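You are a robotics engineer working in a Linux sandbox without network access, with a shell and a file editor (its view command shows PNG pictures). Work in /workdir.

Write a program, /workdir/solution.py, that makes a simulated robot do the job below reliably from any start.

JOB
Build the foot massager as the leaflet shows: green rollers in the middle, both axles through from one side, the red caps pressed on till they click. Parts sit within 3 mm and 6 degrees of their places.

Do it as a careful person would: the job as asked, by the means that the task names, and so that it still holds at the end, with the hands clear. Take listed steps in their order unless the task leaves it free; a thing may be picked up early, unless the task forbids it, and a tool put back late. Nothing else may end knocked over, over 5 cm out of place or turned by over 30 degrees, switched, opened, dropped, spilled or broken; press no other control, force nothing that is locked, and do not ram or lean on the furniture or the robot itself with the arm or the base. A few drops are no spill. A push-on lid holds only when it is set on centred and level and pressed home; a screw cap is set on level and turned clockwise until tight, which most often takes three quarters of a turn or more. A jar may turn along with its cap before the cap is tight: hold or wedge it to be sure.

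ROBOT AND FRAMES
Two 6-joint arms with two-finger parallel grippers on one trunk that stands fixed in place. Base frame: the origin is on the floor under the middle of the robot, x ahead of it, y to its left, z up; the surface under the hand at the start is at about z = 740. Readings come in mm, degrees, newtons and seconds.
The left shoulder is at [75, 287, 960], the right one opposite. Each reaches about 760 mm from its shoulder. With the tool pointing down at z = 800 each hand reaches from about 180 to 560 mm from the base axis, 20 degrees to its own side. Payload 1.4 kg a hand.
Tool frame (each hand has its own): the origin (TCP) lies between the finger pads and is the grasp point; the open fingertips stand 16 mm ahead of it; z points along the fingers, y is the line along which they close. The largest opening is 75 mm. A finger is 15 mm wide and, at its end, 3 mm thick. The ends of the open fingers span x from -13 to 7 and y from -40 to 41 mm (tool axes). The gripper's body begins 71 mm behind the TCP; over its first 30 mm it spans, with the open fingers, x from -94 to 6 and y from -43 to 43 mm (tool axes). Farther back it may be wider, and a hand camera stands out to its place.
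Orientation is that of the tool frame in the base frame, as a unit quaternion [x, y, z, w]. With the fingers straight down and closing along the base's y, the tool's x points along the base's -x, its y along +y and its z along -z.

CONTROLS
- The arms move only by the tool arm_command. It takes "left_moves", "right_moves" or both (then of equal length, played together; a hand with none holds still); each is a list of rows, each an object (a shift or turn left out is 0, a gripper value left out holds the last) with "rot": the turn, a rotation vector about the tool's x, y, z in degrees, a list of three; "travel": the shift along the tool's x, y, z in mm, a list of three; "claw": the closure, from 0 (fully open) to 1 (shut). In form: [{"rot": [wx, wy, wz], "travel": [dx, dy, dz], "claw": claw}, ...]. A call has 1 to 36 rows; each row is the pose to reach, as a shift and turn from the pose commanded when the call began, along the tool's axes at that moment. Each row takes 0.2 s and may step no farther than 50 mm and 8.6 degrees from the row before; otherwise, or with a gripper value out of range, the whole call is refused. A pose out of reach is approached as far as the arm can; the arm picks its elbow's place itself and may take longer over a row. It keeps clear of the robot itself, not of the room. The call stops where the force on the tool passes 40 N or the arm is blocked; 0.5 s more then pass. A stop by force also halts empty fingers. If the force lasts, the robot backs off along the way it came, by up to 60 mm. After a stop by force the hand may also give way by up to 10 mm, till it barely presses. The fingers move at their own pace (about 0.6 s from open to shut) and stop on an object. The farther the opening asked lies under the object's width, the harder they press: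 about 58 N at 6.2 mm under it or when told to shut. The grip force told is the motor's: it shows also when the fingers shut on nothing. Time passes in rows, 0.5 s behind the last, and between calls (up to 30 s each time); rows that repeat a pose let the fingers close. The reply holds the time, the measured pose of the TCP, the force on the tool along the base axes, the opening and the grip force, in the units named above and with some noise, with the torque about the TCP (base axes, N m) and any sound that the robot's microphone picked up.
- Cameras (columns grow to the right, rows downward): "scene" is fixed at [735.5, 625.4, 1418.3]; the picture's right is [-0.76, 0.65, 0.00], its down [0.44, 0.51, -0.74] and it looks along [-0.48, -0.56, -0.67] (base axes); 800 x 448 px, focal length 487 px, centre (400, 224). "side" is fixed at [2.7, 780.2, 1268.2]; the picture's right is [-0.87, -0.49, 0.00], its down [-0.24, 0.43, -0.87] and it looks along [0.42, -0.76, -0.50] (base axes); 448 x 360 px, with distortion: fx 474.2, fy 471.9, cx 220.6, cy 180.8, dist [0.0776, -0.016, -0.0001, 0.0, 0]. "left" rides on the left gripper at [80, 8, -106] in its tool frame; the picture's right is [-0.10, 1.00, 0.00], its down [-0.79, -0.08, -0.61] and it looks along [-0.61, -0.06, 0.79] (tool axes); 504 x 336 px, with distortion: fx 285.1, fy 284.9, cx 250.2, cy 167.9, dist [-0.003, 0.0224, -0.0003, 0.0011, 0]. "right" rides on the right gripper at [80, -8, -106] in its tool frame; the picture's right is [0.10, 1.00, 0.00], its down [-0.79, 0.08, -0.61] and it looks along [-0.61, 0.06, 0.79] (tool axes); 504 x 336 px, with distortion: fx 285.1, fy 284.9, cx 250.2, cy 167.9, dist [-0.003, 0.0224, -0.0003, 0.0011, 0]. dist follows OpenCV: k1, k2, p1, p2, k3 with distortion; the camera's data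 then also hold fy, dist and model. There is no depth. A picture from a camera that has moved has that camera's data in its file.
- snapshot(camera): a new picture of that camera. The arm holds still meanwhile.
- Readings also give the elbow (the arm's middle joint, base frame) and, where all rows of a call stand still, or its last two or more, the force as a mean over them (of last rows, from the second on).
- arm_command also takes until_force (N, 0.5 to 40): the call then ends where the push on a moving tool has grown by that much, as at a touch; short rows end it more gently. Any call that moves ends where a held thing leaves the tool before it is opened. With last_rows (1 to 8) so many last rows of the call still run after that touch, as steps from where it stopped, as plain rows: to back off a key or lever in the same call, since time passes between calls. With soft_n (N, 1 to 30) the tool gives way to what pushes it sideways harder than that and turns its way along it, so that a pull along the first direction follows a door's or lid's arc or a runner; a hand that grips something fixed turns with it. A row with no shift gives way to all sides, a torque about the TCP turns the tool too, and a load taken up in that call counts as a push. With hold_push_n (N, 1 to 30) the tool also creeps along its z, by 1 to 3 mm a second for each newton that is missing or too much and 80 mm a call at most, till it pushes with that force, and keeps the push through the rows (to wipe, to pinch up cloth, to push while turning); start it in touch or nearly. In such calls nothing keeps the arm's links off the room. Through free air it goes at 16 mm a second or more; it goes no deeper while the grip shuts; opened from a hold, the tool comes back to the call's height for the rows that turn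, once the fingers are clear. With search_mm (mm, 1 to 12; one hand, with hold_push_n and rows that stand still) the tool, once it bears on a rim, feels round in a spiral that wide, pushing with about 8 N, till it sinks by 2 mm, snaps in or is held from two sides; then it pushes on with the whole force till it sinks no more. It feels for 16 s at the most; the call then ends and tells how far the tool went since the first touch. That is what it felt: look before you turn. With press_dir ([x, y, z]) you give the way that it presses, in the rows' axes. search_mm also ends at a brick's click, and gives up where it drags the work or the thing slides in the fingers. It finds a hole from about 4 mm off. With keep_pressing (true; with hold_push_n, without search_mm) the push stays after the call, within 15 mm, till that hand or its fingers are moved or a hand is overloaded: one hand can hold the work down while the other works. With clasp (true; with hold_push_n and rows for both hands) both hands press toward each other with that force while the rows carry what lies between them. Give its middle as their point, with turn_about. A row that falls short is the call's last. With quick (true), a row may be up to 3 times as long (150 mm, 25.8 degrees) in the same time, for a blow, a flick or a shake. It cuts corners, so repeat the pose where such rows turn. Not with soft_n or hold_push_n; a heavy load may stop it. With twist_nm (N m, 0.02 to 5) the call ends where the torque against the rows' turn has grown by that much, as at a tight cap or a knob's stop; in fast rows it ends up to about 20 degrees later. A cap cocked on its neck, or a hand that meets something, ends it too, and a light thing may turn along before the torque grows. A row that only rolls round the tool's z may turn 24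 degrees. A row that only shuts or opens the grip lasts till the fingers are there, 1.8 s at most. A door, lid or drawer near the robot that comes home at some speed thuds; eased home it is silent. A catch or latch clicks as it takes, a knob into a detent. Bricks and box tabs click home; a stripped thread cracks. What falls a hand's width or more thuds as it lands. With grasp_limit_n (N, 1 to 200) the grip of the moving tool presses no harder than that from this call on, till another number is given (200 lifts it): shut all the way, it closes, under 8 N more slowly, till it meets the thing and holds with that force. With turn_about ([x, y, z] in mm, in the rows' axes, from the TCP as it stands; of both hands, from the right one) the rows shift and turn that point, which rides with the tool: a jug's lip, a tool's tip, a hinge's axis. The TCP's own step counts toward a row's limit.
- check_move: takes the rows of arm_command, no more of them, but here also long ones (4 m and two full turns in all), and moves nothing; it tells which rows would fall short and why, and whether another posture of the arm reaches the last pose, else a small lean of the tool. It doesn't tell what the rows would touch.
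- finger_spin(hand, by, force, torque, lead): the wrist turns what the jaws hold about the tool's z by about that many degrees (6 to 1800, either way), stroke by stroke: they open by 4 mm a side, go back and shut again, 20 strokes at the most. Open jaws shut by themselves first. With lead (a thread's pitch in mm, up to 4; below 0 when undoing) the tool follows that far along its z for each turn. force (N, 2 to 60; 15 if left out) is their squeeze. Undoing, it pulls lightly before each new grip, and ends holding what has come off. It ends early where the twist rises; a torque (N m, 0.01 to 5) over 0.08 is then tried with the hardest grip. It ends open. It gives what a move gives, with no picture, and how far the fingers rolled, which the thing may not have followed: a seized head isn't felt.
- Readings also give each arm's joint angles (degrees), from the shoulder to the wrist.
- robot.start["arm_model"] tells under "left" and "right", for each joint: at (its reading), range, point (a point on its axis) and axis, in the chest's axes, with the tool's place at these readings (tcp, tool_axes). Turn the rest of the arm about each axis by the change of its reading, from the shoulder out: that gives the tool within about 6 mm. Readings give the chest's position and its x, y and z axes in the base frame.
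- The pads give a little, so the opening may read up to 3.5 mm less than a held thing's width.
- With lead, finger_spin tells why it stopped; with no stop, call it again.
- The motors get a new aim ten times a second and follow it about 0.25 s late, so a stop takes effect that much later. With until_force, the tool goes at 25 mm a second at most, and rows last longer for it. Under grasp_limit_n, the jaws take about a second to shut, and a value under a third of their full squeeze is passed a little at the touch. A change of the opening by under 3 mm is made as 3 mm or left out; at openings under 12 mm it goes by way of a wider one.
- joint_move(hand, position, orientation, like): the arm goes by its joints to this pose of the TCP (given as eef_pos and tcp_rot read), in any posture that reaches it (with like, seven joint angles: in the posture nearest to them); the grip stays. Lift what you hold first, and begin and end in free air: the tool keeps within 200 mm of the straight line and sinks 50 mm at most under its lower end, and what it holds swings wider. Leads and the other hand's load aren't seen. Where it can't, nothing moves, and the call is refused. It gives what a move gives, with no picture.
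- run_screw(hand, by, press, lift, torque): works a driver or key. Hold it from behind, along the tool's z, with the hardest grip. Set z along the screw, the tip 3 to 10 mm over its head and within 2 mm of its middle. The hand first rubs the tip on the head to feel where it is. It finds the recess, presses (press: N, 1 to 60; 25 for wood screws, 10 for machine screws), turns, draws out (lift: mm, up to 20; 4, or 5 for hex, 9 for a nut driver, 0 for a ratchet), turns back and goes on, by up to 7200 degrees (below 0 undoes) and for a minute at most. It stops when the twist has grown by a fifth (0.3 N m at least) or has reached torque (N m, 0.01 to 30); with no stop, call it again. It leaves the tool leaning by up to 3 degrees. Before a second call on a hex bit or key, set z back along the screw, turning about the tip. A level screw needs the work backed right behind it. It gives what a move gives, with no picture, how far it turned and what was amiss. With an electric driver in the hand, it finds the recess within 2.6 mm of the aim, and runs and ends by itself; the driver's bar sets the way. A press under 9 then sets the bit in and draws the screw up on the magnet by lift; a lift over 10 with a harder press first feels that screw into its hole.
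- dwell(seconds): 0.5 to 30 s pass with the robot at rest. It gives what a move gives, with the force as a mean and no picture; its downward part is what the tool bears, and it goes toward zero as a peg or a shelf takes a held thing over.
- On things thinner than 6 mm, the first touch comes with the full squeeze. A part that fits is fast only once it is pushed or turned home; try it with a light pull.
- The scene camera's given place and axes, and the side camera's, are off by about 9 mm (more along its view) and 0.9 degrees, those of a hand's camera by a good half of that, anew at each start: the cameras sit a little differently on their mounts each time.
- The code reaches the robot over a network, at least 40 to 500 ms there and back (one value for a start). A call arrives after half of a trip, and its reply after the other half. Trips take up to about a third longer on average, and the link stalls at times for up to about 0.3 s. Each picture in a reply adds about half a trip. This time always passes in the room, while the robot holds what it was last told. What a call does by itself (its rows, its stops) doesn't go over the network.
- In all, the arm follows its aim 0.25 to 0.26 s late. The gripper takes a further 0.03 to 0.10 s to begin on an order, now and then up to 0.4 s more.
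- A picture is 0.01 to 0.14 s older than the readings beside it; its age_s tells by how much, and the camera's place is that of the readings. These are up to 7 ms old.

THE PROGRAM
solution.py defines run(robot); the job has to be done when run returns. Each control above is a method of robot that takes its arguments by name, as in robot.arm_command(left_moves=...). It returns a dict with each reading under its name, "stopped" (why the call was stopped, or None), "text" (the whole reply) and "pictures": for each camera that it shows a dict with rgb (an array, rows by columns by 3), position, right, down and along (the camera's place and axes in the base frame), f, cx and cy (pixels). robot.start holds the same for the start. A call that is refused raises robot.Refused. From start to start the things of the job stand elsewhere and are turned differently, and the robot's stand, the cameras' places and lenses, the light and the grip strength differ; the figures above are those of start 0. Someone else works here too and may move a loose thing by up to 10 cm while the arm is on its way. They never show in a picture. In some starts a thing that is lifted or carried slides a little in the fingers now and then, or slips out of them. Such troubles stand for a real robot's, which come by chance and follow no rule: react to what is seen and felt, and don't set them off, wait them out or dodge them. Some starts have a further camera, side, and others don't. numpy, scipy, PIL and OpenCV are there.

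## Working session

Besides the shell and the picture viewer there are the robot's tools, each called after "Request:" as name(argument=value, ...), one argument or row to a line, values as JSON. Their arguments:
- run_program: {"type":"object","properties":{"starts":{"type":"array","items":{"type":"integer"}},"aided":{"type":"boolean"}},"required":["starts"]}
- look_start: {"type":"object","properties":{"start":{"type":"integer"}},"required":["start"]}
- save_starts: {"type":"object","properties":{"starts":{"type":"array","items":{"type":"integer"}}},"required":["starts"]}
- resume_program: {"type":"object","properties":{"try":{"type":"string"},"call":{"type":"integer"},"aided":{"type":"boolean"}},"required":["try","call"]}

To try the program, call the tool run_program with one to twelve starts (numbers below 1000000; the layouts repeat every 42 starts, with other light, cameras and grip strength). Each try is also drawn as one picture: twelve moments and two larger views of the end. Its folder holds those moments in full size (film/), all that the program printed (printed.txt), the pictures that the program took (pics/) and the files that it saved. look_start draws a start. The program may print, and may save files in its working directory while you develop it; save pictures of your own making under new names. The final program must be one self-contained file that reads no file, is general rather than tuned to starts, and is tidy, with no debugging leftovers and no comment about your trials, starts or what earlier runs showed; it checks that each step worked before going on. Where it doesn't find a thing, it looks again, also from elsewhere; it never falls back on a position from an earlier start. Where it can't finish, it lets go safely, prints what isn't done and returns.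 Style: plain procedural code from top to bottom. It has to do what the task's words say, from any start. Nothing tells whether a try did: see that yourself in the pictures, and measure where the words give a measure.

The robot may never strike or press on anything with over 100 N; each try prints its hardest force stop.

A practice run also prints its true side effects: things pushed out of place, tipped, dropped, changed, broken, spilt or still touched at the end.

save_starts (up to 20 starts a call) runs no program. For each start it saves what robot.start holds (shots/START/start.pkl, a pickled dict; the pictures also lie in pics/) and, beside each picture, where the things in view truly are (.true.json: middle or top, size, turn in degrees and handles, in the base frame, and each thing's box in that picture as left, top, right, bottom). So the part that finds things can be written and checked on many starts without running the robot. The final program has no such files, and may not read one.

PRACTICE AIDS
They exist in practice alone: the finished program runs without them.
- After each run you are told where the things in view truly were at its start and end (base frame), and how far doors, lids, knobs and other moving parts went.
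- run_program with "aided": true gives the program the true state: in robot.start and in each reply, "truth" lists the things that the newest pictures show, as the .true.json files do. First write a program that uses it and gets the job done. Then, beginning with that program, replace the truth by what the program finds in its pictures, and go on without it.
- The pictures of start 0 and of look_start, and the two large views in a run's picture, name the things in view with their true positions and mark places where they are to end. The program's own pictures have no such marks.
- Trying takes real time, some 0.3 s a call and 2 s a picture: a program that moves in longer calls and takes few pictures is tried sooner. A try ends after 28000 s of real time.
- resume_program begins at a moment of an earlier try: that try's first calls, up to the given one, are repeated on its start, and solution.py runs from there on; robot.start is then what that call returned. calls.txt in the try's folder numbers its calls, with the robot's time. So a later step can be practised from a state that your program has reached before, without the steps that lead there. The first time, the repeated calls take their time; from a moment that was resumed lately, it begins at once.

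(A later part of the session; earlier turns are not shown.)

View /workdir/v/a.png

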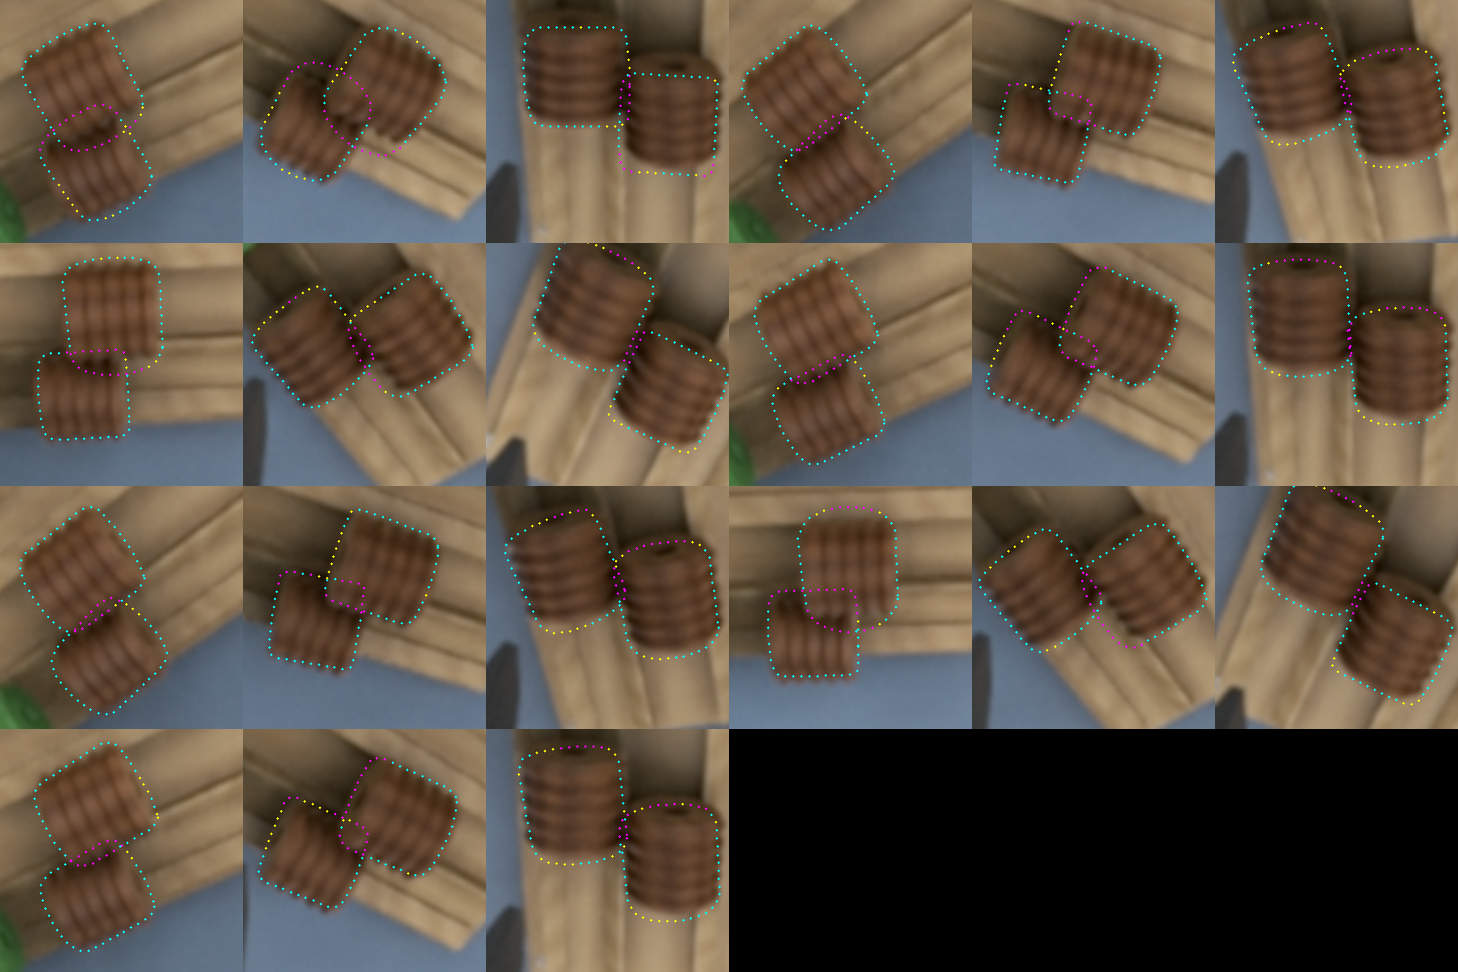

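```bash
cd /workdir && cmp solution.py final_v3.py && wc -l solution.py && ls src && cat src/i_handling.py
```

```text
2281 solution.py
a_geom.py
b_shapes.py
c_vision.py
d_calibration.py
e_motion.py
f_survey.py
g_parts.py
h_frame.py
i_handling.py
j_steps.py
k_main.py
# ---------------------------------------------------------------- taking parts

OPENING = {"brown": 62, "green": 62, "cap": 40, "axle": 40}
HIGHEST_GRIP = {"brown": 9, "green": 9, "cap": 2.5, "axle": 3}     # above the usual one
ROLLER_GAP = 53     # the opening with which the fingers fit between the rows


def shut(hand, width):
    """Shut the fingers and tell whether they hold something of this width."""
    set_gap(hand, 0)
    say("shut", hand, arms[hand]["gap"])  #D
    return width - 3.5 < arms[hand]["gap"] < width + 5


def forget(part):
    world["parts"] = [other for other in world["parts"] if other is not part]


def search(kind, hand, near):
    """Look for loose parts round a point, then over the whole table."""
    park(OTHER[hand])
    target = (*near[:2], TABLE_Z + 20)
    views = [look(hand, target, bearing(hand, near) + swerve, 20, 360) for swerve in (-60, 0, 60)]
    register([view for view in views if view], kind)
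    if sum(part["kind"] == kind for part in world["parts"]) < COUNT[kind]:
        register(survey(hand) + survey(OTHER[hand]), kind)


def grasp_for(hand, part):
    """The part's pose, turned and rolled as the hand can best take it, or None.

    A roller may be taken from either end. A cap may be taken a little askew, and turns square in the fingers.
    The fingertips may brush the table.
    """
    kind, best, most = part["kind"], None, 0
    lift = shift(z=max(0, TABLE_Z + RADIUS[kind] + 2 - part["place"][2, 3]))
    for yaw, lean in itertools.product({"axle": (0,), "cap": (0, 6, -6, 12, -12)}.get(kind, (0, 180)), LEANS):
        place = part["place"] @ turn(z=yaw)
        merit = lean_merit(hand, [lift @ place], HOLD[kind], OPENING[kind], things(part), lean)
        merit *= 1 - abs(wrap(yaw, 180)) / 100 - 0.05 * (place[1, 0] < 0)
        if merit > most:
            best, most = place @ turn(x=lean), merit
    return best


def slipped(hand):
    return arms[hand]["gap"] < 2 * RADIUS[arms[hand]["held"]["kind"]] - 7


def check_hold(hand):
    if slipped(hand):
        raise Mishap("the " + arms[hand]["held"]["kind"] + " part has slipped out")


def held_place(hand):
    return tool(hand) @ arms[hand]["held"]["grip"]


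def hand_bodies(hand):
    return [(tool(hand), fingers(arms[hand]["gap"])), (tool(hand), PALM)]


def sight_held(hand, views):
    """Measure how the held part lies in the fingers, in which it may have slid or swivelled. False if unseen."""
    check_hold(hand)
    dump("held", views, hand=hand)  #D
    held = arms[hand]["held"]
    blockers = things() + hand_bodies(hand)
    fits = []
    spread = [0.3, 1, 4, 0.01, 1, 0.5] if views[0]["hand"] == hand else [3, 1.5, 3, 0.01, 3, 1.2]
    for droop in (0, 4, -4, 8, -8, 12, -12, 17, -17, 22, 28, 34):
        guess = tool(hand) @ turn(y=droop * np.sign(held["grip"][1, 1])) @ held["grip"]
        fits.append(fit_part(views, guess, held["kind"], spread, blockers, ([12, 8, 5], [4, 3, 2])))
        found = fits[-1]  #D
        say("held seen", droop, len(views), found["agree"], found["share"], found["sure"], to_step(inv(held_place(hand)) @ found["place"]))  #D
        if fits[-1]["sure"] == len(views) and fits[-1]["share"] > 0.72:
            break
    found = max(fits, key=lambda each: each["agree"] * each["share"] * (1.25 if each is fits[0] else 1))
    for i, view in enumerate(views): show(view, [(found["place"], held["shape"])], f"held{i}", gripper_of(view) + blockers)  #D
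    if found["sure"]:
        held["grip"] = inv(tool(hand)) @ found["place"]
    return found["sure"] > 0


def sight_from_other(hand, target, distance, viewpoints):
    """Measure with the other hand's camera how the part in this hand lies to the frame."""
    for swerve, steepness in ((0, 1), (0, 0.4), (25, 0.7), (-25, 0.7)):
        views = [look(OTHER[hand], apply(world["frame"], target), yaw_of(world["frame"]) + heading + swerve,
                      tilt * steepness, distance, 30) for heading, tilt in viewpoints]
        views = [view for view in views if view and take_in_frame(view)]
        if views and sight_held(hand, views):
            return
    raise Mishap("the " + arms[hand]["held"]["kind"] + " part is not to be seen in the hand")


def draw_back(hand):
    """Draw a held axle out of the frame, or a cap off its axle, and raise the hand."""
    held = arms[hand]["held"]
    if held and held["kind"] in ("axle", "cap"):
        length = SHAFT_LENGTH if held["kind"] == "axle" else CAP_LENGTH / 2
        line_up = inv(world["frame"]) @ held_place(hand)
        x, y, z = apply(line_up, (length, 0, 0))
        depth = 12 + CHEEK_OUT + x if held["kind"] == "axle" else 28 + CHEEK_OUT - x
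        if depth > 0 and abs(x) < 110 and abs(abs(y) - ROW) < 9 and abs(z - BORE) < 9 and abs(line_up[0, 0]) > 0.95:
            creep(hand, held_place(hand) @ shift(x=-depth) @ inv(held["grip"]), 12, 9)
    follow(hand, way_up(hand), touching=True)


def free_spots(kind):
    """Points on the bare table, away from all things and from the axles' way, those handy for this kind first."""
    taken = apply(world["frame"], np.vstack([FOOTPRINT, CORRIDOR]))[:, :2]
    room = np.minimum(np.minimum(obstacles(), world["room"]), cKDTree(taken).query(GRID)[0])
    handy = (380, SIDE[WORKER[kind]] * 100)
    return peaks(np.minimum(room, 60) - norm(GRID - handy, axis=2) / 15 + 30 * (room > 25), 25, 45)


def corners_of(kind):
    return np.vstack([corners for corners, _ in SHAPES[kind]["solids"]])


def approach(hand, place):
    """The poses at which a hand begins and ends its way down."""
    return [shift(z=8) @ raised(hand, place), place]


def can_lay(hand, kind, place, put, room):
    """Whether a hand at the pose put can lay a part at this place, given a map of the free table."""
    points = apply(place, np.linspace(corners_of(kind).min(0), corners_of(kind).max(0), 20) * [1, 0, 0])
    return (on_map(room, points).min() > 8 and clearance(points, things()) > 8
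            and room_for(hand, approach(hand, put), OPENING[kind], things()) > 5)


def takes_of(part):
    """Ways to take a part, the plainest first: the hand's pose, the part's once gripped, and the pitch to lay it with.

    A part that stands on end is tipped most of the way, and falls the rest. One that is taken askew
    turns square to the fingers.
    """
    place, over = part["place"], shift(*middle_of(part)) @ shift(z=8)
    if abs(place[2, 0]) > 0.7:
        return [(over @ downward(heading, 35), place, -35) for heading in range(0, 360, 30)]
    askews, quarters = ((0,), (0, 180)) if part["kind"] == "axle" else ((0, 15, -15, 30, -30), (0, 180, 90, -90))
    return [(over @ downward(yaw_of(place) + askew + quarter, pitch), over @ turn(z=askew) @ inv(over) @ place, pitch)
            for askew, pitch, quarter in itertools.product(askews, (0, 25, 40, 48), quarters)]


def usable(kind, laid):
    """Whether a part that is laid down so will lie about along the axles' way, and within its hand's reach."""
    facing = -laid[1, 0] if kind == "axle" else laid[1, 0]
    if kind in ROLLERS or abs(laid[2, 0]) > 0.2:
        facing = abs(facing)
    if kind != "axle":
        laid = flat(*laid[:2, 3], TABLE_Z + RADIUS[kind], yaw_of(laid) % 180)
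    return facing > 0.88 and best_lean(WORKER[kind], [level(laid)], HOLD[kind], OPENING[kind], things()) is not None


def relay_plan(part):
    """A hand and its poses for taking a part that cannot be used as it lies, and for laying it down well.

    If that cannot be done at once, the part is only brought to where both hands reach it. None if
    neither hand can take it.
    """
    kind, room = part["kind"], np.minimum(obstacles(), world["room"])
    spots = free_spots(kind)
    takes = [(hand, take, place, pitch) for hand in (WORKER[kind], OTHER[WORKER[kind]]) if not arms[hand]["held"]
             for take, place, pitch in takes_of(part)
             if room_for(hand, approach(hand, take), OPENING[kind], things(part)) > 4]
    for well, (hand, take, place, pitch) in itertools.product((True, False), takes[:8]):
        for spot, heading in itertools.product(spots, range(0, 360, 15)):
            put = shift(*spot, TABLE_Z) @ downward(heading, pitch)
            laid = put @ inv(take) @ place
            rest = shift(z=TABLE_Z + 1.5 - apply(laid, corners_of(kind))[:, 2].min())
            if (not well or usable(kind, rest @ laid)) and can_lay(hand, kind, rest @ laid, rest @ put, room):
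                return hand, take, rest @ put
    return None


def lower_onto_table(hand, put):
    travel(hand, shift(z=20) @ put)
    creep(hand, put, 7, 3)
    release(hand, OPENING[arms[hand]["held"]["kind"]], (0, 0, 50))


def put_down(hand):
    """Lay what a hand holds on a free part of the table, if possible so that it can be used from there."""
    park(OTHER[hand])
    kind, grip = arms[hand]["held"]["kind"], arms[hand]["held"]["grip"]
    room, yaws = np.minimum(obstacles(), world["room"]), (-90, 90, -70, 70, -110, 110, -45, 45, 0, 180, -135, 135)
    for well, spot, yaw in itertools.product((True, False), free_spots(kind), yaws):
        place = flat(*spot, TABLE_Z + RADIUS[kind] + 2, yaw)
        put = place @ inv(grip)
        if (not well or usable(kind, place)) and can_lay(hand, kind, place, put, room) and route(hand, put):
            say("put down", kind, well, spot, yaw)  #D
            lower_onto_table(hand, put)
            return
    raise Mishap("there is no place to lay the " + kind + " part down")


def lay_aside(hand):
    """Put down what a hand holds and see where it has come to lie, so that it can be taken afresh."""
    kind = arms[hand]["held"]["kind"]
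    put_down(hand)
    search(kind, hand, tool(hand)[:3, 3])


def relay(part):
    """Lay a part afresh, or else move the frame, which may hem it in."""
    kind, plan = part["kind"], relay_plan(part)
    if plan is None:
        part["berth"] = 45
        place_frame()
        search(kind, WORKER[kind], middle_of(part))
        raise Mishap("neither hand could take the " + kind + " part")
    hand, take, put = plan
    say("relay", kind, hand, take[:3, 3], take[:3, 2], put[:3, 3], put[:3, 2])  #D
    park(OTHER[hand])
    travel(hand, shift(z=60) @ take)
    set_gap(hand, OPENING[kind])
    settle(hand, shift(z=60) @ take, 2)
    if creep(hand, take, 12) and shut(hand, 2 * RADIUS[kind]):
        forget(part)
        arms[hand]["held"] = dict(kind=kind, shape=SHAPES[kind], grip=inv(take) @ part["place"], put=put)
        lower_onto_table(hand, put)
    else:
        release(hand, OPENING[kind], (0, 0, 50))
    search(kind, WORKER[kind], tool(hand)[:3, 3])


def pick_up(hand, kind, place):
    """Grip the part at this pose and lift it a little. Tells whether it has come along.

    The lower finger of a leaning hand may pinch a slat of the part's cradle, so such a hand grips higher up.
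    """
    move(hand, place @ shift(z=24) @ HOLD[kind])
    settle(hand, place @ shift(z=24) @ HOLD[kind], 1.5)
    for more in (0, 0.17):
        grasp = place @ shift(z=min(HIGHEST_GRIP[kind], RADIUS[kind] * (abs(place[2, 1]) + more))) @ HOLD[kind]
        if creep(hand, grasp, 9):
            settle(hand, grasp, 1.0 if kind == "cap" else 1.5, tries=5)
        gripped = shut(hand, 2 * RADIUS[kind])
        grip = pose(inv(HOLD[kind])[:3, :3], apply(inv(tool(hand)), place[:3, 3]) * [1, 0, 1])
        say("grasped", np.arcsin(place[2, 1]) / RAD, to_step(inv(place) @ tool(hand) @ inv(HOLD[kind])))  #D
        if gripped and creep(hand, shift(z=10) @ grasp, 11, 6):
            arms[hand]["held"] = dict(kind=kind, shape=SHAPES[kind], grip=grip)
            return True
        set_gap(hand, OPENING[kind])
        if not gripped:
            break
    return False


def in_the_way(part):
    """Whether a loose part lies in the frame, or so high up that a passing hand might meet it."""
    x, y, z = apply(inv(world["frame"]), part["place"][:3, 3])
    return abs(x) < CHEEK_OUT and abs(y) < 70 or z > 55


def fetch(kind):
    """Take a loose part of this kind, after a close look from two sides."""
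    hand = WORKER[kind]
    park(OTHER[hand])
    if arms[hand]["held"]:
        return
    if not loose([kind]):
        search(kind, hand, world["frame"][:3, 3])
    parts = sorted(loose([kind]), key=lambda part: norm(middle_of(part) - world["frame"][:3, 3]))
    parts = list(filter(in_the_way, parts)) or parts
    part, place = next(((part, place) for part in parts for place in [grasp_for(hand, part)] if place is not None),
                       (None, None))
    if not parts:
        raise Mishap("no " + kind + " part is to be seen")
    if part is None:
        relay(parts[0])
        raise Mishap("the " + kind + " part had to be laid afresh")
    middle = middle_of(part)
    set_gap(hand, OPENING[kind])
    across = min((yaw_of(place) + 90, yaw_of(place) - 90), key=lambda yaw: abs(wrap(yaw - bearing(hand, middle))))
    views = [look(hand, middle, across, 30, 210)]
    travel(hand, place @ shift(z=60) @ HOLD[kind])
    views = [view for view in views + [snap(hand)] if view]
    dump("look", views, index=[each is part for each in world["parts"]].index(True))  #D
    lying, found = part["place"], refit(views, part)
    say("close look", kind, found["agree"], found["share"], found["sure"], to_step(inv(lying) @ found["place"]))  #D
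    for i, view in enumerate(views): show(view, [(found["place"], SHAPES[kind])], f"look{i}")  #D
    if found["sure"] < len(views):
        search(kind, hand, middle)
        raise Mishap("the " + kind + " part isn't where it was")
    part["place"] = found["place"]
    if not aligned(found["place"], lying):
        raise Mishap("the " + kind + " part lies otherwise than it seemed")
    if kind == "cap" and hollow(views[-1], found["place"] @ turn(z=180) @ shift(x=CAP_LENGTH / 2)):
        part["place"] = found["place"] @ turn(z=180)
        raise Mishap("the cap lies the other way round")
    place = found["place"] @ inv(lying) @ place
    if not pick_up(hand, kind, place):
        move(hand, place @ shift(z=60) @ HOLD[kind], touching=True)
        search(kind, hand, middle)
        raise Mishap("the " + kind + " part hasn't come up with the fingers")
    forget(part)
    draw_back(hand)
    check_hold(hand)


def release(hand, gap, way):
    """Open the fingers to a gap and draw the hand off by this shift."""
    set_gap(hand, gap)
    arms[hand]["held"] = None
    move(hand, shift(*way) @ tool(hand), 8, touching=True)
    arms[hand]["claw"] = 0.0
```

```bash
cd /workdir && cat src/k_main.py && cat src/j_steps.py
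```

```text
# ---------------------------------------------------------------- the job

def look_round():
    """Find the frame and the parts, and calibrate both arms.

    If one arm cannot see the frame, this is done again once the frame has been brought nearer.
    """
    for _ in range(2):
        world["views"] = []
        if not find_frame(survey("left") + survey("right")):
            raise Mishap("the frame is not to be seen")
        map_table(25)
        for hand in ("right", "left"):
            study_frame(hand, 5)
        map_table(0)
        for kind in SHAPES:
            register(world["views"], kind)
        say("parts", [(p["kind"], p["place"][:3, 3], round(yaw_of(p["place"]))) for p in world["parts"]])  #D
        if all(map(trained, HANDS)):
            return
        place_frame()


def set_frame():
    """Stand the frame at the place of work and refine the calibration there."""
    place_frame()
    for hand in HANDS:
        study_frame(hand, 5)
    world["work place"] = world["frame"]
    say("misfits", [round(s["misfit"]) for s in world["sightings"]], [arms[h]["zero"] for h in HANDS])  #D


def build_row(row):
    fill_row(row)
    push_axle(row)


def square_frame():
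    """Stand the frame where the shoulders can bear a hard push along the axles, if it can be moved."""
    if leverage(world["frame"][None]) > LONGEST_LEVER and world["misses"] < 3:
        world["misses"] += 1
        set_frame()


def check_build():
    """Space the rollers, and see that the axles and the caps are home."""
    space_rollers()
    for hand, kind, x in (("left", "axle", -70), ("right", "cap", 70)):
        view = see_frame(hand, yaw_of(world["frame"]) + 90, x)
        for part in seated([kind]):
            out = stands_out(view, part)
            if out is None or abs(out) > 3:
                raise Mishap("the " + kind + " part isn't home")


def recover():
    """Bring both hands up from the work, and look for what they have lost."""
    lost = []
    for hand in ("right", "left"):
        arm = arms[hand]
        if arm["held"] and slipped(hand):
            lost.append((arm["held"]["kind"], hand, held_place(hand)[:3, 3]))
            arm["held"] = None
        elif arm["held"] and "put" in arm["held"]:
            lost.append((arm["held"]["kind"], hand, arm["held"]["put"][:3, 3]))
            lower_onto_table(hand, arm["held"]["put"])
        elif not arm["held"] and arm["claw"] == 1:
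            set_gap(hand, min(arm["gap"] + 14, 75))
        draw_back(hand)
        if not arm["held"]:
            arm["claw"] = 0.0
    for kind, hand, near in lost:
        search(kind, hand, near)


def tidy_up():
    """Lay down a part that has been held through several mishaps, and set the frame again if it is displaced."""
    for hand in HANDS:
        held = arms[hand]["held"]
        if held:
            held["mishaps"] = held.get("mishaps", 0) + 1
            if held["mishaps"] % 4 == 0:
                lay_aside(hand)
    if "work place" in world and (not close(world["work place"], world["frame"], 30, 10)
                                  or world["failures"] % 3 == 2 and not within_reach(world["frame"], 0)):
        set_frame()


def attempt(step, *details):
    """Do a step, afresh after each mishap. Tells whether it was done."""
    world["misses"] = 0
    for failures in range(14):
        world.update(failures=failures, views=[])
        try:
            if failures:
                recover()
            tidy_up()
            step(*details)
            return True
        except (Mishap, ValueError, world["robot"].Refused) as mishap:
            print("Mishap:", mishap)
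            say("MISHAP", mishap, "\n", traceback.format_exc().split("\n")[-4:-2], truth_local()); checkpoint(f"mishap{DEV['n']}")  #D
    return False


def let_go():
    """Put down what the hands hold and take them out of the way."""
    for hand in HANDS:
        try:
            recover()
            if arms[hand]["held"]:
                put_down(hand)
            park(hand)
        except (Mishap, ValueError, world["robot"].Refused) as mishap:
            print("Mishap:", mishap)


STEPS = [("finding the parts", look_round), ("setting the frame", set_frame),
         ("the first row of rollers and its axle", build_row, 1), ("the second row and its axle", build_row, -1),
         ("squaring the frame", square_frame), ("the first cap", press_cap, 1), ("the second cap", press_cap, -1),
         ("spacing the rollers", check_build)]


def run(robot):
    world.update(robot=robot, frame=np.eye(4), sightings=[], stands=[], views=[], parts=[], sounds=[])
    for hand in HANDS:
        set_up_arm(hand, robot.start)
    note(robot.start)
    for hand in HANDS:
        sight_fingers(prepare(hand, robot.start["pictures"][hand]))
    for i, (_, *step) in enumerate(STEPS):
        if not attempt(*step):
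            print("Not done:", ", ".join(name for name, *_ in STEPS[i:]))
            break
    else:
        print("The massager is built.")
    let_go()


# ---------------------------------------------------------------- the rollers

def see_rollers():
    """Measure the seated rollers along their axis. Those that have left their cradles count as loose again."""
    views = {side: see_frame("right", yaw_of(world["frame"]) + 90, 55 * side) for side in (-1, 1)}
    dump("seated2", list(views.values()))  #D
    rollers, strays = seated(ROLLERS), []
    for part in rollers:
        part["seat"][0, 3] = np.clip(part["seat"][0, 3], -ROLLER_LENGTH, ROLLER_LENGTH)
    for part in rollers:
        near = [view for side, view in views.items() if side != -part["side"]]
        others = things(part)[1:]
        found = fit_part(near, place_of(part), part["kind"], [4, 2, 0.5, 0.01, 0.5, 3], others)
        offset = to_step(inv(place_of(part)) @ found["place"])
        share = max(coloured(view, found["place"], SHAPES[part["kind"]], others + [(world["frame"], CHEEKS)])
                    for view in near)
        if (found["sure"] or share > 0.5) and abs(offset[1]) < 3.5 and abs(offset[5]) < 8:
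            part["seat"] = part["seat"] @ shift(x=offset[0])
        elif not seated(["axle"], np.sign(part["seat"][1, 3])):
            strays.append(part)
        say("   seated", part["kind"], part["seat"][:2, 3], found["agree"], found["share"], offset, "STRAY" if strays and strays[-1] is part else "")  #D
    for side, view in views.items(): show(view, things()[:1] + [(place_of(p), SHAPES[p["kind"]]) for p in world["parts"] if "seat" in p], f"seated{side}")  #D
    for part in strays:
        forget(part)
    for kind in {part["kind"] for part in strays}:
        search(kind, "right", world["frame"][:3, 3])


def over_frame(hand, spot):
    """Bring the hand to a pose that depends on the frame's place, and see that the frame is there."""
    confirmed = False
    for _ in range(4):
        travel(hand, spot())
        view = snap(hand)
        if not take_in_frame(view) and not confirmed:
            confirmed = bool(see_frame(hand))
        elif miss(hand, spot()) < 12:
            return view
    raise Mishap("the frame isn't where it was")


def lay_roller(kind, row, side):
    """Lower a roller into its cradle. An outer one comes down clear of its cheek and is then pushed up to it."""
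    hand = WORKER[kind]
    fetch(kind)
    held = arms[hand]["held"]
    others = {part["side"]: part["seat"][0, 3] for part in seated(ROLLERS, row)}
    if not side:
        x = (others[1] + others[-1]) / 2
    else:
        x = side * max(OUTER_SEAT - 5, (OUTER_SEAT + ROLLER_LENGTH + side * others.get(0, -20 * side)) / 2)
    lean = lean_at(hand, [shift(z=z) @ seat(kind, row, x) for z in (50, 5)], inv(held["grip"]), ROLLER_GAP, things())

    def spot(dx=0, z=50):
        return world["frame"] @ shift(z=z) @ seat(kind, row, x + dx) @ turn(x=lean) @ inv(held["grip"])

    if not sight_held(hand, [over_frame(hand, spot)]):
        sight_from_other(hand, (x, row * ROW, 60), 280, [(60, 40)])
    touched_frame()
    for dx in (0, 2.5, -2.5, 5, -5) if 0 in others or not side else (0, -3 * side, -6 * side):
        settle(hand, spot(dx, 49), 0.8, focus(loose=tool(hand)[2, :3]))
        if creep(hand, spot(dx, 4), 7, 3) or miss(hand, spot(dx, 4)) < 7:
            break
        check_hold(hand)
        move(hand, spot(dx, 49), touching=True)
    else:
        put_down(hand)
        for each in ROLLERS:
            search(each, hand, world["frame"][:3, 3])
        raise Mishap("the roller meets something on its way down")
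    if side:
        dx = side * (OUTER_SEAT + 3) - x
        creep(hand, spot(dx, 0), 6)
    settle(hand, spot(dx, -0.5), 1.2, tries=2)
    check_hold(hand)
    say("laid", lean, dx, apply(inv(world["frame"]), held_place(hand)[:3, 3]))  #D
    release(hand, ROLLER_GAP, spot()[:3, :3] @ held["grip"][:3, 2] * 45)
    world["parts"].append(dict(kind=kind, side=side, seat=seat(kind, row, side * OUTER_SEAT)))


def shift_roller(part, distance):
    """Slide a seated roller along the frame's x."""
    hand, hold = "right", shift(z=4) @ HOLD[part["kind"]]
    lean = lean_at(hand, [shift(x, 0, z) @ part["seat"] for x, z in ((0, 45), (0, 2), (distance / 2, 2))],
                   hold, ROLLER_GAP, things(part))

    def spot(z=45):
        return world["frame"] @ part["seat"] @ turn(x=lean) @ shift(z=z) @ hold

    set_gap(hand, ROLLER_GAP)
    over_frame(hand, spot)
    settle(hand, spot(), 1.0, focus(loose=tool(hand)[2, :3]))
    touched_frame()
    if creep(hand, spot(0), 12):
        settle(hand, spot(0), 1.0, tries=4)
        if shut(hand, 2 * ROLLER_RADIUS):
            goal = shift(*world["frame"][:3, 0] * distance) @ tool(hand)
            creep(hand, goal, 5)
            settle(hand, goal, 0.7, tries=3)
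            say("shifted", part["kind"], distance, to_step(inv(world["frame"]) @ tool(hand) @ inv(goal) @ world["frame"]))  #D
            part["seat"] = shift(x=distance) @ part["seat"]
        elif not seated(["axle"], np.sign(part["seat"][1, 3])):
            forget(part)
    release(hand, ROLLER_GAP, (spot() - spot(0))[:3, 3])
    if all(other is not part for other in world["parts"]):
        search(part["kind"], hand, middle_of(part))


def fill_row(row):
    """Lay the rollers that a row lacks: first the brown ones at the cheeks, then the green one between them."""
    for _ in range(10):
        held = arms["right"]["held"]
        if not held and seated(ROLLERS):
            see_rollers()
        there = {part["side"]: part for part in seated(ROLLERS, row)}
        lacking = [side for side in (-1, 1, 0) if side not in there]
        astray = [part for side, part in there.items() if side and side * part["seat"][0, 3] < PITCH]
        if not lacking:
            return
        if lacking == [0] and astray and not held:
            shift_roller(astray[0], astray[0]["side"] * (OUTER_SEAT + 2) - astray[0]["seat"][0, 3])
        else:
            lay_roller("brown" if lacking[0] else "green", row, lacking[0])
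        say("TRUTH", truth_local())  #D
    raise Mishap("the rollers don't stay in their cradles")


def space_rollers():
    """Spread the rollers evenly, which their axles have dragged to one side."""
    for tolerance in (1.2, 1.2, 1.4, 1.7, 2.0):
        see_rollers()
        jobs = [(part, part["side"] * PITCH - np.clip(part["seat"][0, 3], -OUTER_SEAT, OUTER_SEAT))
                for part in seated(ROLLERS)]
        jobs = [(part, way) for part, way in jobs if (way * part["side"] or abs(way)) > tolerance]
        if not jobs:
            return
        for part, distance in sorted(jobs, key=lambda job: -job[0]["side"] * np.sign(job[1])):
            shift_roller(part, distance)
        say("TRUTH", truth_local())  #D
    raise Mishap("the rollers don't stay evenly spaced")


# ---------------------------------------------------------------- the axles

AXLE_STAGES = (-157, -140, -100, -58, -18, 2)     # each ends just past a place where the tip may catch
GLINT = 1.5                                       # by which the bright steel is seen too high
ENTRY_OFFSETS = ((0, 0), (0, 2), (0, -2), (2, 1), (-2, 1), (0, 4), (0, -4), (3, -2), (-3, -2))
TIP_OFFSETS = ((0, 0), (0, -2), (0, 2), (2, 0), (-2, 0), (0, -4), (3, -2), (-3, -2))


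def watch_frame(before):
    """Follow the frame with the right camera, which stands still. Gives the new fit."""
    seen = fit_frame(snap("right"), before["place"])
    if not seen["score"]:
        raise Mishap("the frame isn't where it was")
    moved = to_step(inv(before["place"]) @ seen["place"])
    touched_frame(world["frame"] @ flat(*moved[:2], 0, moved[5]))
    return seen


def bring_axle(row):
    """Bring an axle to the frame and see how it hangs in the fingers. Gives the lean for pushing it into a row."""
    hand = "left"
    fetch("axle")
    held = arms[hand]["held"]
    near = seat("axle", -1, -AXLE_TRAVEL)       # here the table is behind the steel, and not the white leaflet
    lean = lean_at(hand, [near], inv(held["grip"]))
    travel(hand, raised(hand, world["frame"] @ near @ turn(x=lean) @ inv(held["grip"])))
    sight_from_other(hand, (-80, 0, 45), 310, [(115, 45)])
    places = [world["frame"] @ seat("axle", row, x) for x in (-AXLE_TRAVEL, 5)]
    if best_lean(hand, places, inv(held["grip"])) is None and best_lean(hand, places, HOLD["axle"]) is not None:
        lay_aside(hand)
        raise Mishap("the axle has swivelled too far in the fingers")
    return lean_at(hand, [inv(world["frame"]) @ place for place in places], inv(held["grip"]))


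def push_axle(row):
    """Push an axle through a row. Where its tip catches, draw it back a little and aim it beside the last try.

    An axle that butts against the first cheek soon swivels in the fingers, and is then sighted anew.
    """
    hand, lean = "left", bring_axle(row)
    held = arms[hand]["held"]

    def spot(x, y=0, z=0):
        """The axle at x from home, with its tip set off by y and z: once well inside, by a tilt about the hole."""
        depth = SHAFT_LENGTH + x - 7
        aside = turn(0, -z / depth / RAD, y / depth / RAD) if depth > 40 else shift(0, y, z)
        axle = seat("axle", row, 7) @ aside @ shift(x - 7, 0, GLINT)
        return world["frame"] @ axle @ turn(x=lean) @ inv(held["grip"])

    weights = focus(apply(held["grip"], [(0, 0, 0), (SHAFT_LENGTH, 0, 0)]), held["grip"][:3, 0])
    travel(hand, spot(-AXLE_TRAVEL))
    settle(hand, spot(8 - AXLE_TRAVEL), 1.2, weights)
    sight_from_other(hand, (-80, 0, 30), 310, [(105, 45), (140, 10)])
    spare = line(hand, arms[hand]["q"], spot(5), 70)
    view = look("right", apply(world["frame"], (0, 0, 25)), yaw_of(world["frame"]) + 160, 30, 320, 28, spare)
    seen = fit_frame(view, world["frame"]) if view else dict(score=0)
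    if not seen["score"] or gap_between(seen["place"], world["frame"])[0] > 6:
        raise Mishap("the frame isn't where it was")
    settle(hand, spot(10 - AXLE_TRAVEL), 1.0, weights)
    touched_frame()
    for x in AXLE_STAGES:
        for offset in TIP_OFFSETS if x > AXLE_STAGES[0] else ENTRY_OFFSETS[:3 + 2 * world["misses"]]:
            if any(offset):
                creep(hand, spot(x - 26), 12, 8, weights)
                settle(hand, spot(x - 24, *offset), 1.0, weights, 4)
            if creep(hand, spot(x, *offset), 8, 4, weights):
                settle(hand, spot(x, *offset), 2, weights, 3)
            seen = watch_frame(seen)
            short = (spot(x, *offset) - tool(hand))[:3, 3] @ world["frame"][:3, 0]
            say("axle in", x, offset, short < 4.5, 0, to_step(inv(spot(x) @ held["grip"]) @ held_place(hand)), truth_local("steel"))  #D
            check_hold(hand)
            if x > 0 or short < 4.5:
                break
        else:
            world["misses"] += 1
            raise Mishap("the axle has caught on its way")
    release(hand, OPENING["axle"], spot(0)[:3, :3] @ held["grip"][:3, :3] @ (-8, 0, 30))
    world["parts"].append(dict(kind="axle", seat=seat("axle", row)))


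# ---------------------------------------------------------------- the caps

CAP_OFFSETS = ((0, 0), (0, -2), (0, 2), (2, 0), (-2, 0))
CAP_PLAY = 5    # how far from its depth a cap may seem that is on the tip of its axle
FLEX = 0.05     # the share by which the joints give way further than they read


def strain(hand, point, way):
    """Degrees by which the joints give way for each newton of a push through a point.

    A command far ahead of its hand counts as a block, so the push is aimed as far downward as
    keeps that lead short.
    """
    arm = arms[hand]
    _, axes, points = chain(hand, arm["q"] + arm["zero"], arm["base"])
    effect = jacobian(axes, points, point)[:3]
    for down in np.arange(0, 0.65, 0.1):
        give = (way - (0, 0, down)) @ effect / RAD / 1000 / STIFFNESS
        if norm(effect @ give) < 4.2:
            break
    say("strain", hand, down, give * 30)  #D
    return give


def clicked():
    """Whether the cap was heard to snap on, and not to pop off since."""
    return world["sounds"][-1:] in (["snap"], ["click"])


def squeeze(point, way, span):
    """Press the hands together along a line, harder and harder, until something clicks.

    The joints are commanded as much further as they give way, so that the hands keep their poses.
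    Gives how much closer than span they have come.
    """
    poses = {hand: tool(hand) for hand in HANDS}
    give = {hand: strain(hand, point, SIDE[hand] * way) for hand in HANDS}
    extra = {hand: np.zeros(6) for hand in HANDS}
    bent = {hand: arms[hand]["q"] for hand in HANDS}
    distance, closed = (poses["right"] - poses["left"])[:3, 3] @ way - span, 0
    for force in range(4, 48, 2):
        aims = {}
        for hand, share in zip(HANDS, (0.35, -0.65)):
            q = line(hand, bent[hand], shift(*way * closed * share) @ poses[hand], 50)[-1]
            extra[hand] = np.clip(extra[hand] + 0.3 * (q - bent[hand]), -3, 3)
            aims[hand] = [q + arms[hand]["droop"] + extra[hand] + (1 + FLEX) * force * give[hand]]
        lead = max(abs(aims[hand][0] - arms[hand]["q"])[0] for hand in HANDS)
        if lead > 9.7 or force > 12 and abs(closed - distance - 1) > CAP_PLAY or not command(aims, hold=1):
            break
        bent = {hand: arms[hand]["q"] - FLEX * force * give[hand] for hand in HANDS}
        closed = sum(SIDE[hand] * (tool(hand, bent[hand]) - poses[hand])[:3, 3] @ way for hand in HANDS)
        say("squeeze", force, True, *[to_step(inv(world["frame"]) @ tool(h, bent[h]) @ inv(poses[h]) @ shift(*point) @ pose(world["frame"][:3, :3])) - np.r_[apply(inv(world["frame"]), point), 0, 0, 0] for h in HANDS], closed - distance, world["frame"][:3, :3].T @ world["robot"].last["left_force"], world["frame"][:3, :3].T @ world["robot"].last["right_force"], np.array([(arms[h]["aim"] - arms[h]["q"])[0] for h in HANDS]))  #D
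        if DEBUG_SQUEEZE: snap("right"); say("      ", truth_local("axle"))  #D
        if clicked():
            break
    command({hand: list(np.linspace(arm["aim"], bent[hand] + arm["droop"], 13)[1:]) for hand, arm in arms.items()}, 1)
    say("eased", *[to_step(inv(world["frame"]) @ tool(h) @ inv(poses[h]) @ shift(*point) @ pose(world["frame"][:3, :3])) - np.r_[apply(inv(world["frame"]), point), 0, 0, 0] for h in HANDS], world["robot"].last["left_force"], world["robot"].last["right_force"])  #D
    return closed - distance


def stands_out(view, part):
    """How far a seated axle or cap is seen from its place, along its own x, or None if it isn't seen."""
    fits = [fit_part([view], place_of(part) @ shift(x), part["kind"], [4, 0.5, 0.5, 0.01, 0.1, 0.1], things(part))
            for x in (0, -5, -10, -15)]
    found = max(fits, key=lambda each: each["agree"] * each["share"] ** 2)
    say("   home", part["kind"], [(f["agree"], round(f["share"], 2), round(to_step(inv(place_of(part)) @ f["place"])[0], 1)) for f in fits], to_step(inv(place_of(part)) @ found["place"]))  #D
    show(view, [(world["frame"], FRAME), (found["place"], SHAPES[part["kind"]])], "home", gripper_of(view) + things(part))  #D
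    return to_step(inv(place_of(part)) @ found["place"])[0] if found["sure"] else None


def take_end(part):
    """Take a seated axle by its head, or a cap on its tip. Gives how far that stands from home."""
    kind = part["kind"]
    hand, hold = WORKER[kind], BACKING if kind == "axle" else HOLD[kind]
    lean = lean_at(hand, [part["seat"] @ shift(x) for x in (-25, 0)], hold, OPENING[kind], things()[:1])

    def spot(x=-25, z=45):
        return place_of(part) @ turn(x=lean) @ shift(x, 0, z) @ hold

    arms[hand]["claw"] = 1 - OPENING[kind] / 75
    out = min(stands_out(over_frame(hand, spot), part) or 0, 0)
    move(hand, spot(out - 4, 24))
    settle(hand, spot(out - 4, 24), 1.5)
    touched_frame()
    if creep(hand, spot(out, 0), 9):
        settle(hand, spot(out, 0), 1.2, tries=4)
    if not shut(hand, 2 * KNOB):
        if kind == "cap":
            forget(part)
        raise Mishap("the fingers missed the " + kind + " part at the frame")
    return -out


def offer_cap(row):
    """Slip a cap over the tip of an axle, whose head the left hand takes. Gives how far it is from home."""
    hand = "right"
    fetch("cap")
    held = arms[hand]["held"]
    aside = shift(0, *CAP_OFFSETS[world["misses"] % len(CAP_OFFSETS)])
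    lean = lean_at(hand, [seat("cap", row, x) for x in (35, 0)], HOLD["cap"])

    def spot(x=30, z=32):
        return world["frame"] @ aside @ shift(z=z) @ seat("cap", row, x) @ turn(x=lean) @ inv(held["grip"])

    over_frame(hand, spot)
    sight_from_other(hand, (70, 15 * row, 45), 260, [(50, 40), (-15, 40)])
    say("TRUTH", truth_local("axle"), "thought", apply(inv(world["frame"]), held_place(hand)[:3, 3]))  #D
    out = take_end(*seated(["axle"], row))
    backing = tool("left")
    check_hold(hand)
    weights = focus(apply(held["grip"], [(0, 0, 0), (40, 0, 0)]), held["grip"][:3, 0])
    move(hand, spot(26, 0))
    settle(hand, spot(22, 0), 0.8, weights)
    for x in (17, 13, 9, 5):
        if not creep(hand, spot(x, 0), 5, 2, weights):
            break
    check_hold(hand)
    return out + (tool(hand) - spot(0, 0) + backing - tool("left"))[:3, 3] @ world["frame"][:3, 0]


def press_cap(row):
    """Press a cap on the tip of an axle, whose head the left hand holds against it.

    A cap that doesn't click is drawn off and offered again. As it may have slid in the fingers, it
    is now and then left on the tip instead, and taken afresh.
    """
    if seated(["cap"], row):
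        distance = sum(take_end(part) for part in seated(["cap", "axle"], row)[::-1])
    else:
        distance = offer_cap(row)
    cap, way = dict(kind="cap", seat=seat("cap", row)), world["frame"][:3, 0]
    span = (tool("right") - tool("left"))[:3, 3] @ way - distance
    world["sounds"] = []
    touched_frame()
    for _ in range(2):
        depth = squeeze(middle_of(cap), way, span) - 1
        if clicked() or abs(depth) > CAP_PLAY:
            break
    world["misses"] += not clicked()
    if arms["right"]["held"]:
        if not clicked() and (depth < -CAP_PLAY or world["misses"] % 2):
            raise Mishap("the cap hasn't gone on the axle")
        check_hold("right")
        world["parts"].append(cap)
    set_gap("right", OPENING["cap"])
    for hand in HANDS:
        release(hand, OPENING["cap"], -50 * tool(hand)[:3, 2])
    if not clicked():
        raise Mishap("the cap hasn't clicked")
```

```bash
cd /workdir && ls runs | tail -14; ls runs/064_start192; cat runs/064_start192/printed.txt | head -60; sed -n 1,12p runs/064_start192/calls.txt | cut -c1-400
```

```text
062_start191
063_start191
064_start192
064_start193
064_start194
064_start195
064_start196
064_start197
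064_start198
064_start199
064_start200
064_start201
064_start202
064_start203
calls.txt
film
film.png
pics
printed.txt
solution.py
Mishap: the brown part has slipped out
Mishap: the brown part lies otherwise than it seemed
Mishap: the brown part had to be laid afresh
Mishap: the brown part lies otherwise than it seemed
Mishap: the brown part had to be laid afresh
Mishap: the brown part had to be laid afresh
Mishap: the brown part lies otherwise than it seemed
Mishap: the brown part had to be laid afresh
Mishap: the brown part lies otherwise than it seemed
Mishap: the brown part had to be laid afresh
Mishap: the brown part had to be laid afresh
Mishap: the brown part lies otherwise than it seemed
Mishap: the brown part had to be laid afresh
Mishap: the brown part had to be laid afresh
The massager is built.
1 2.6 s arm_command
2 6.0 s arm_command
3 6.2 s snapshot
4 10.0 s arm_command
5 10.2 s snapshot
6 12.9 s arm_command
7 13.2 s snapshot
8 16.1 s arm_command
9 16.3 s snapshot
10 18.5 s arm_command
11 18.7 s snapshot
12 21.6 s arm_command
```

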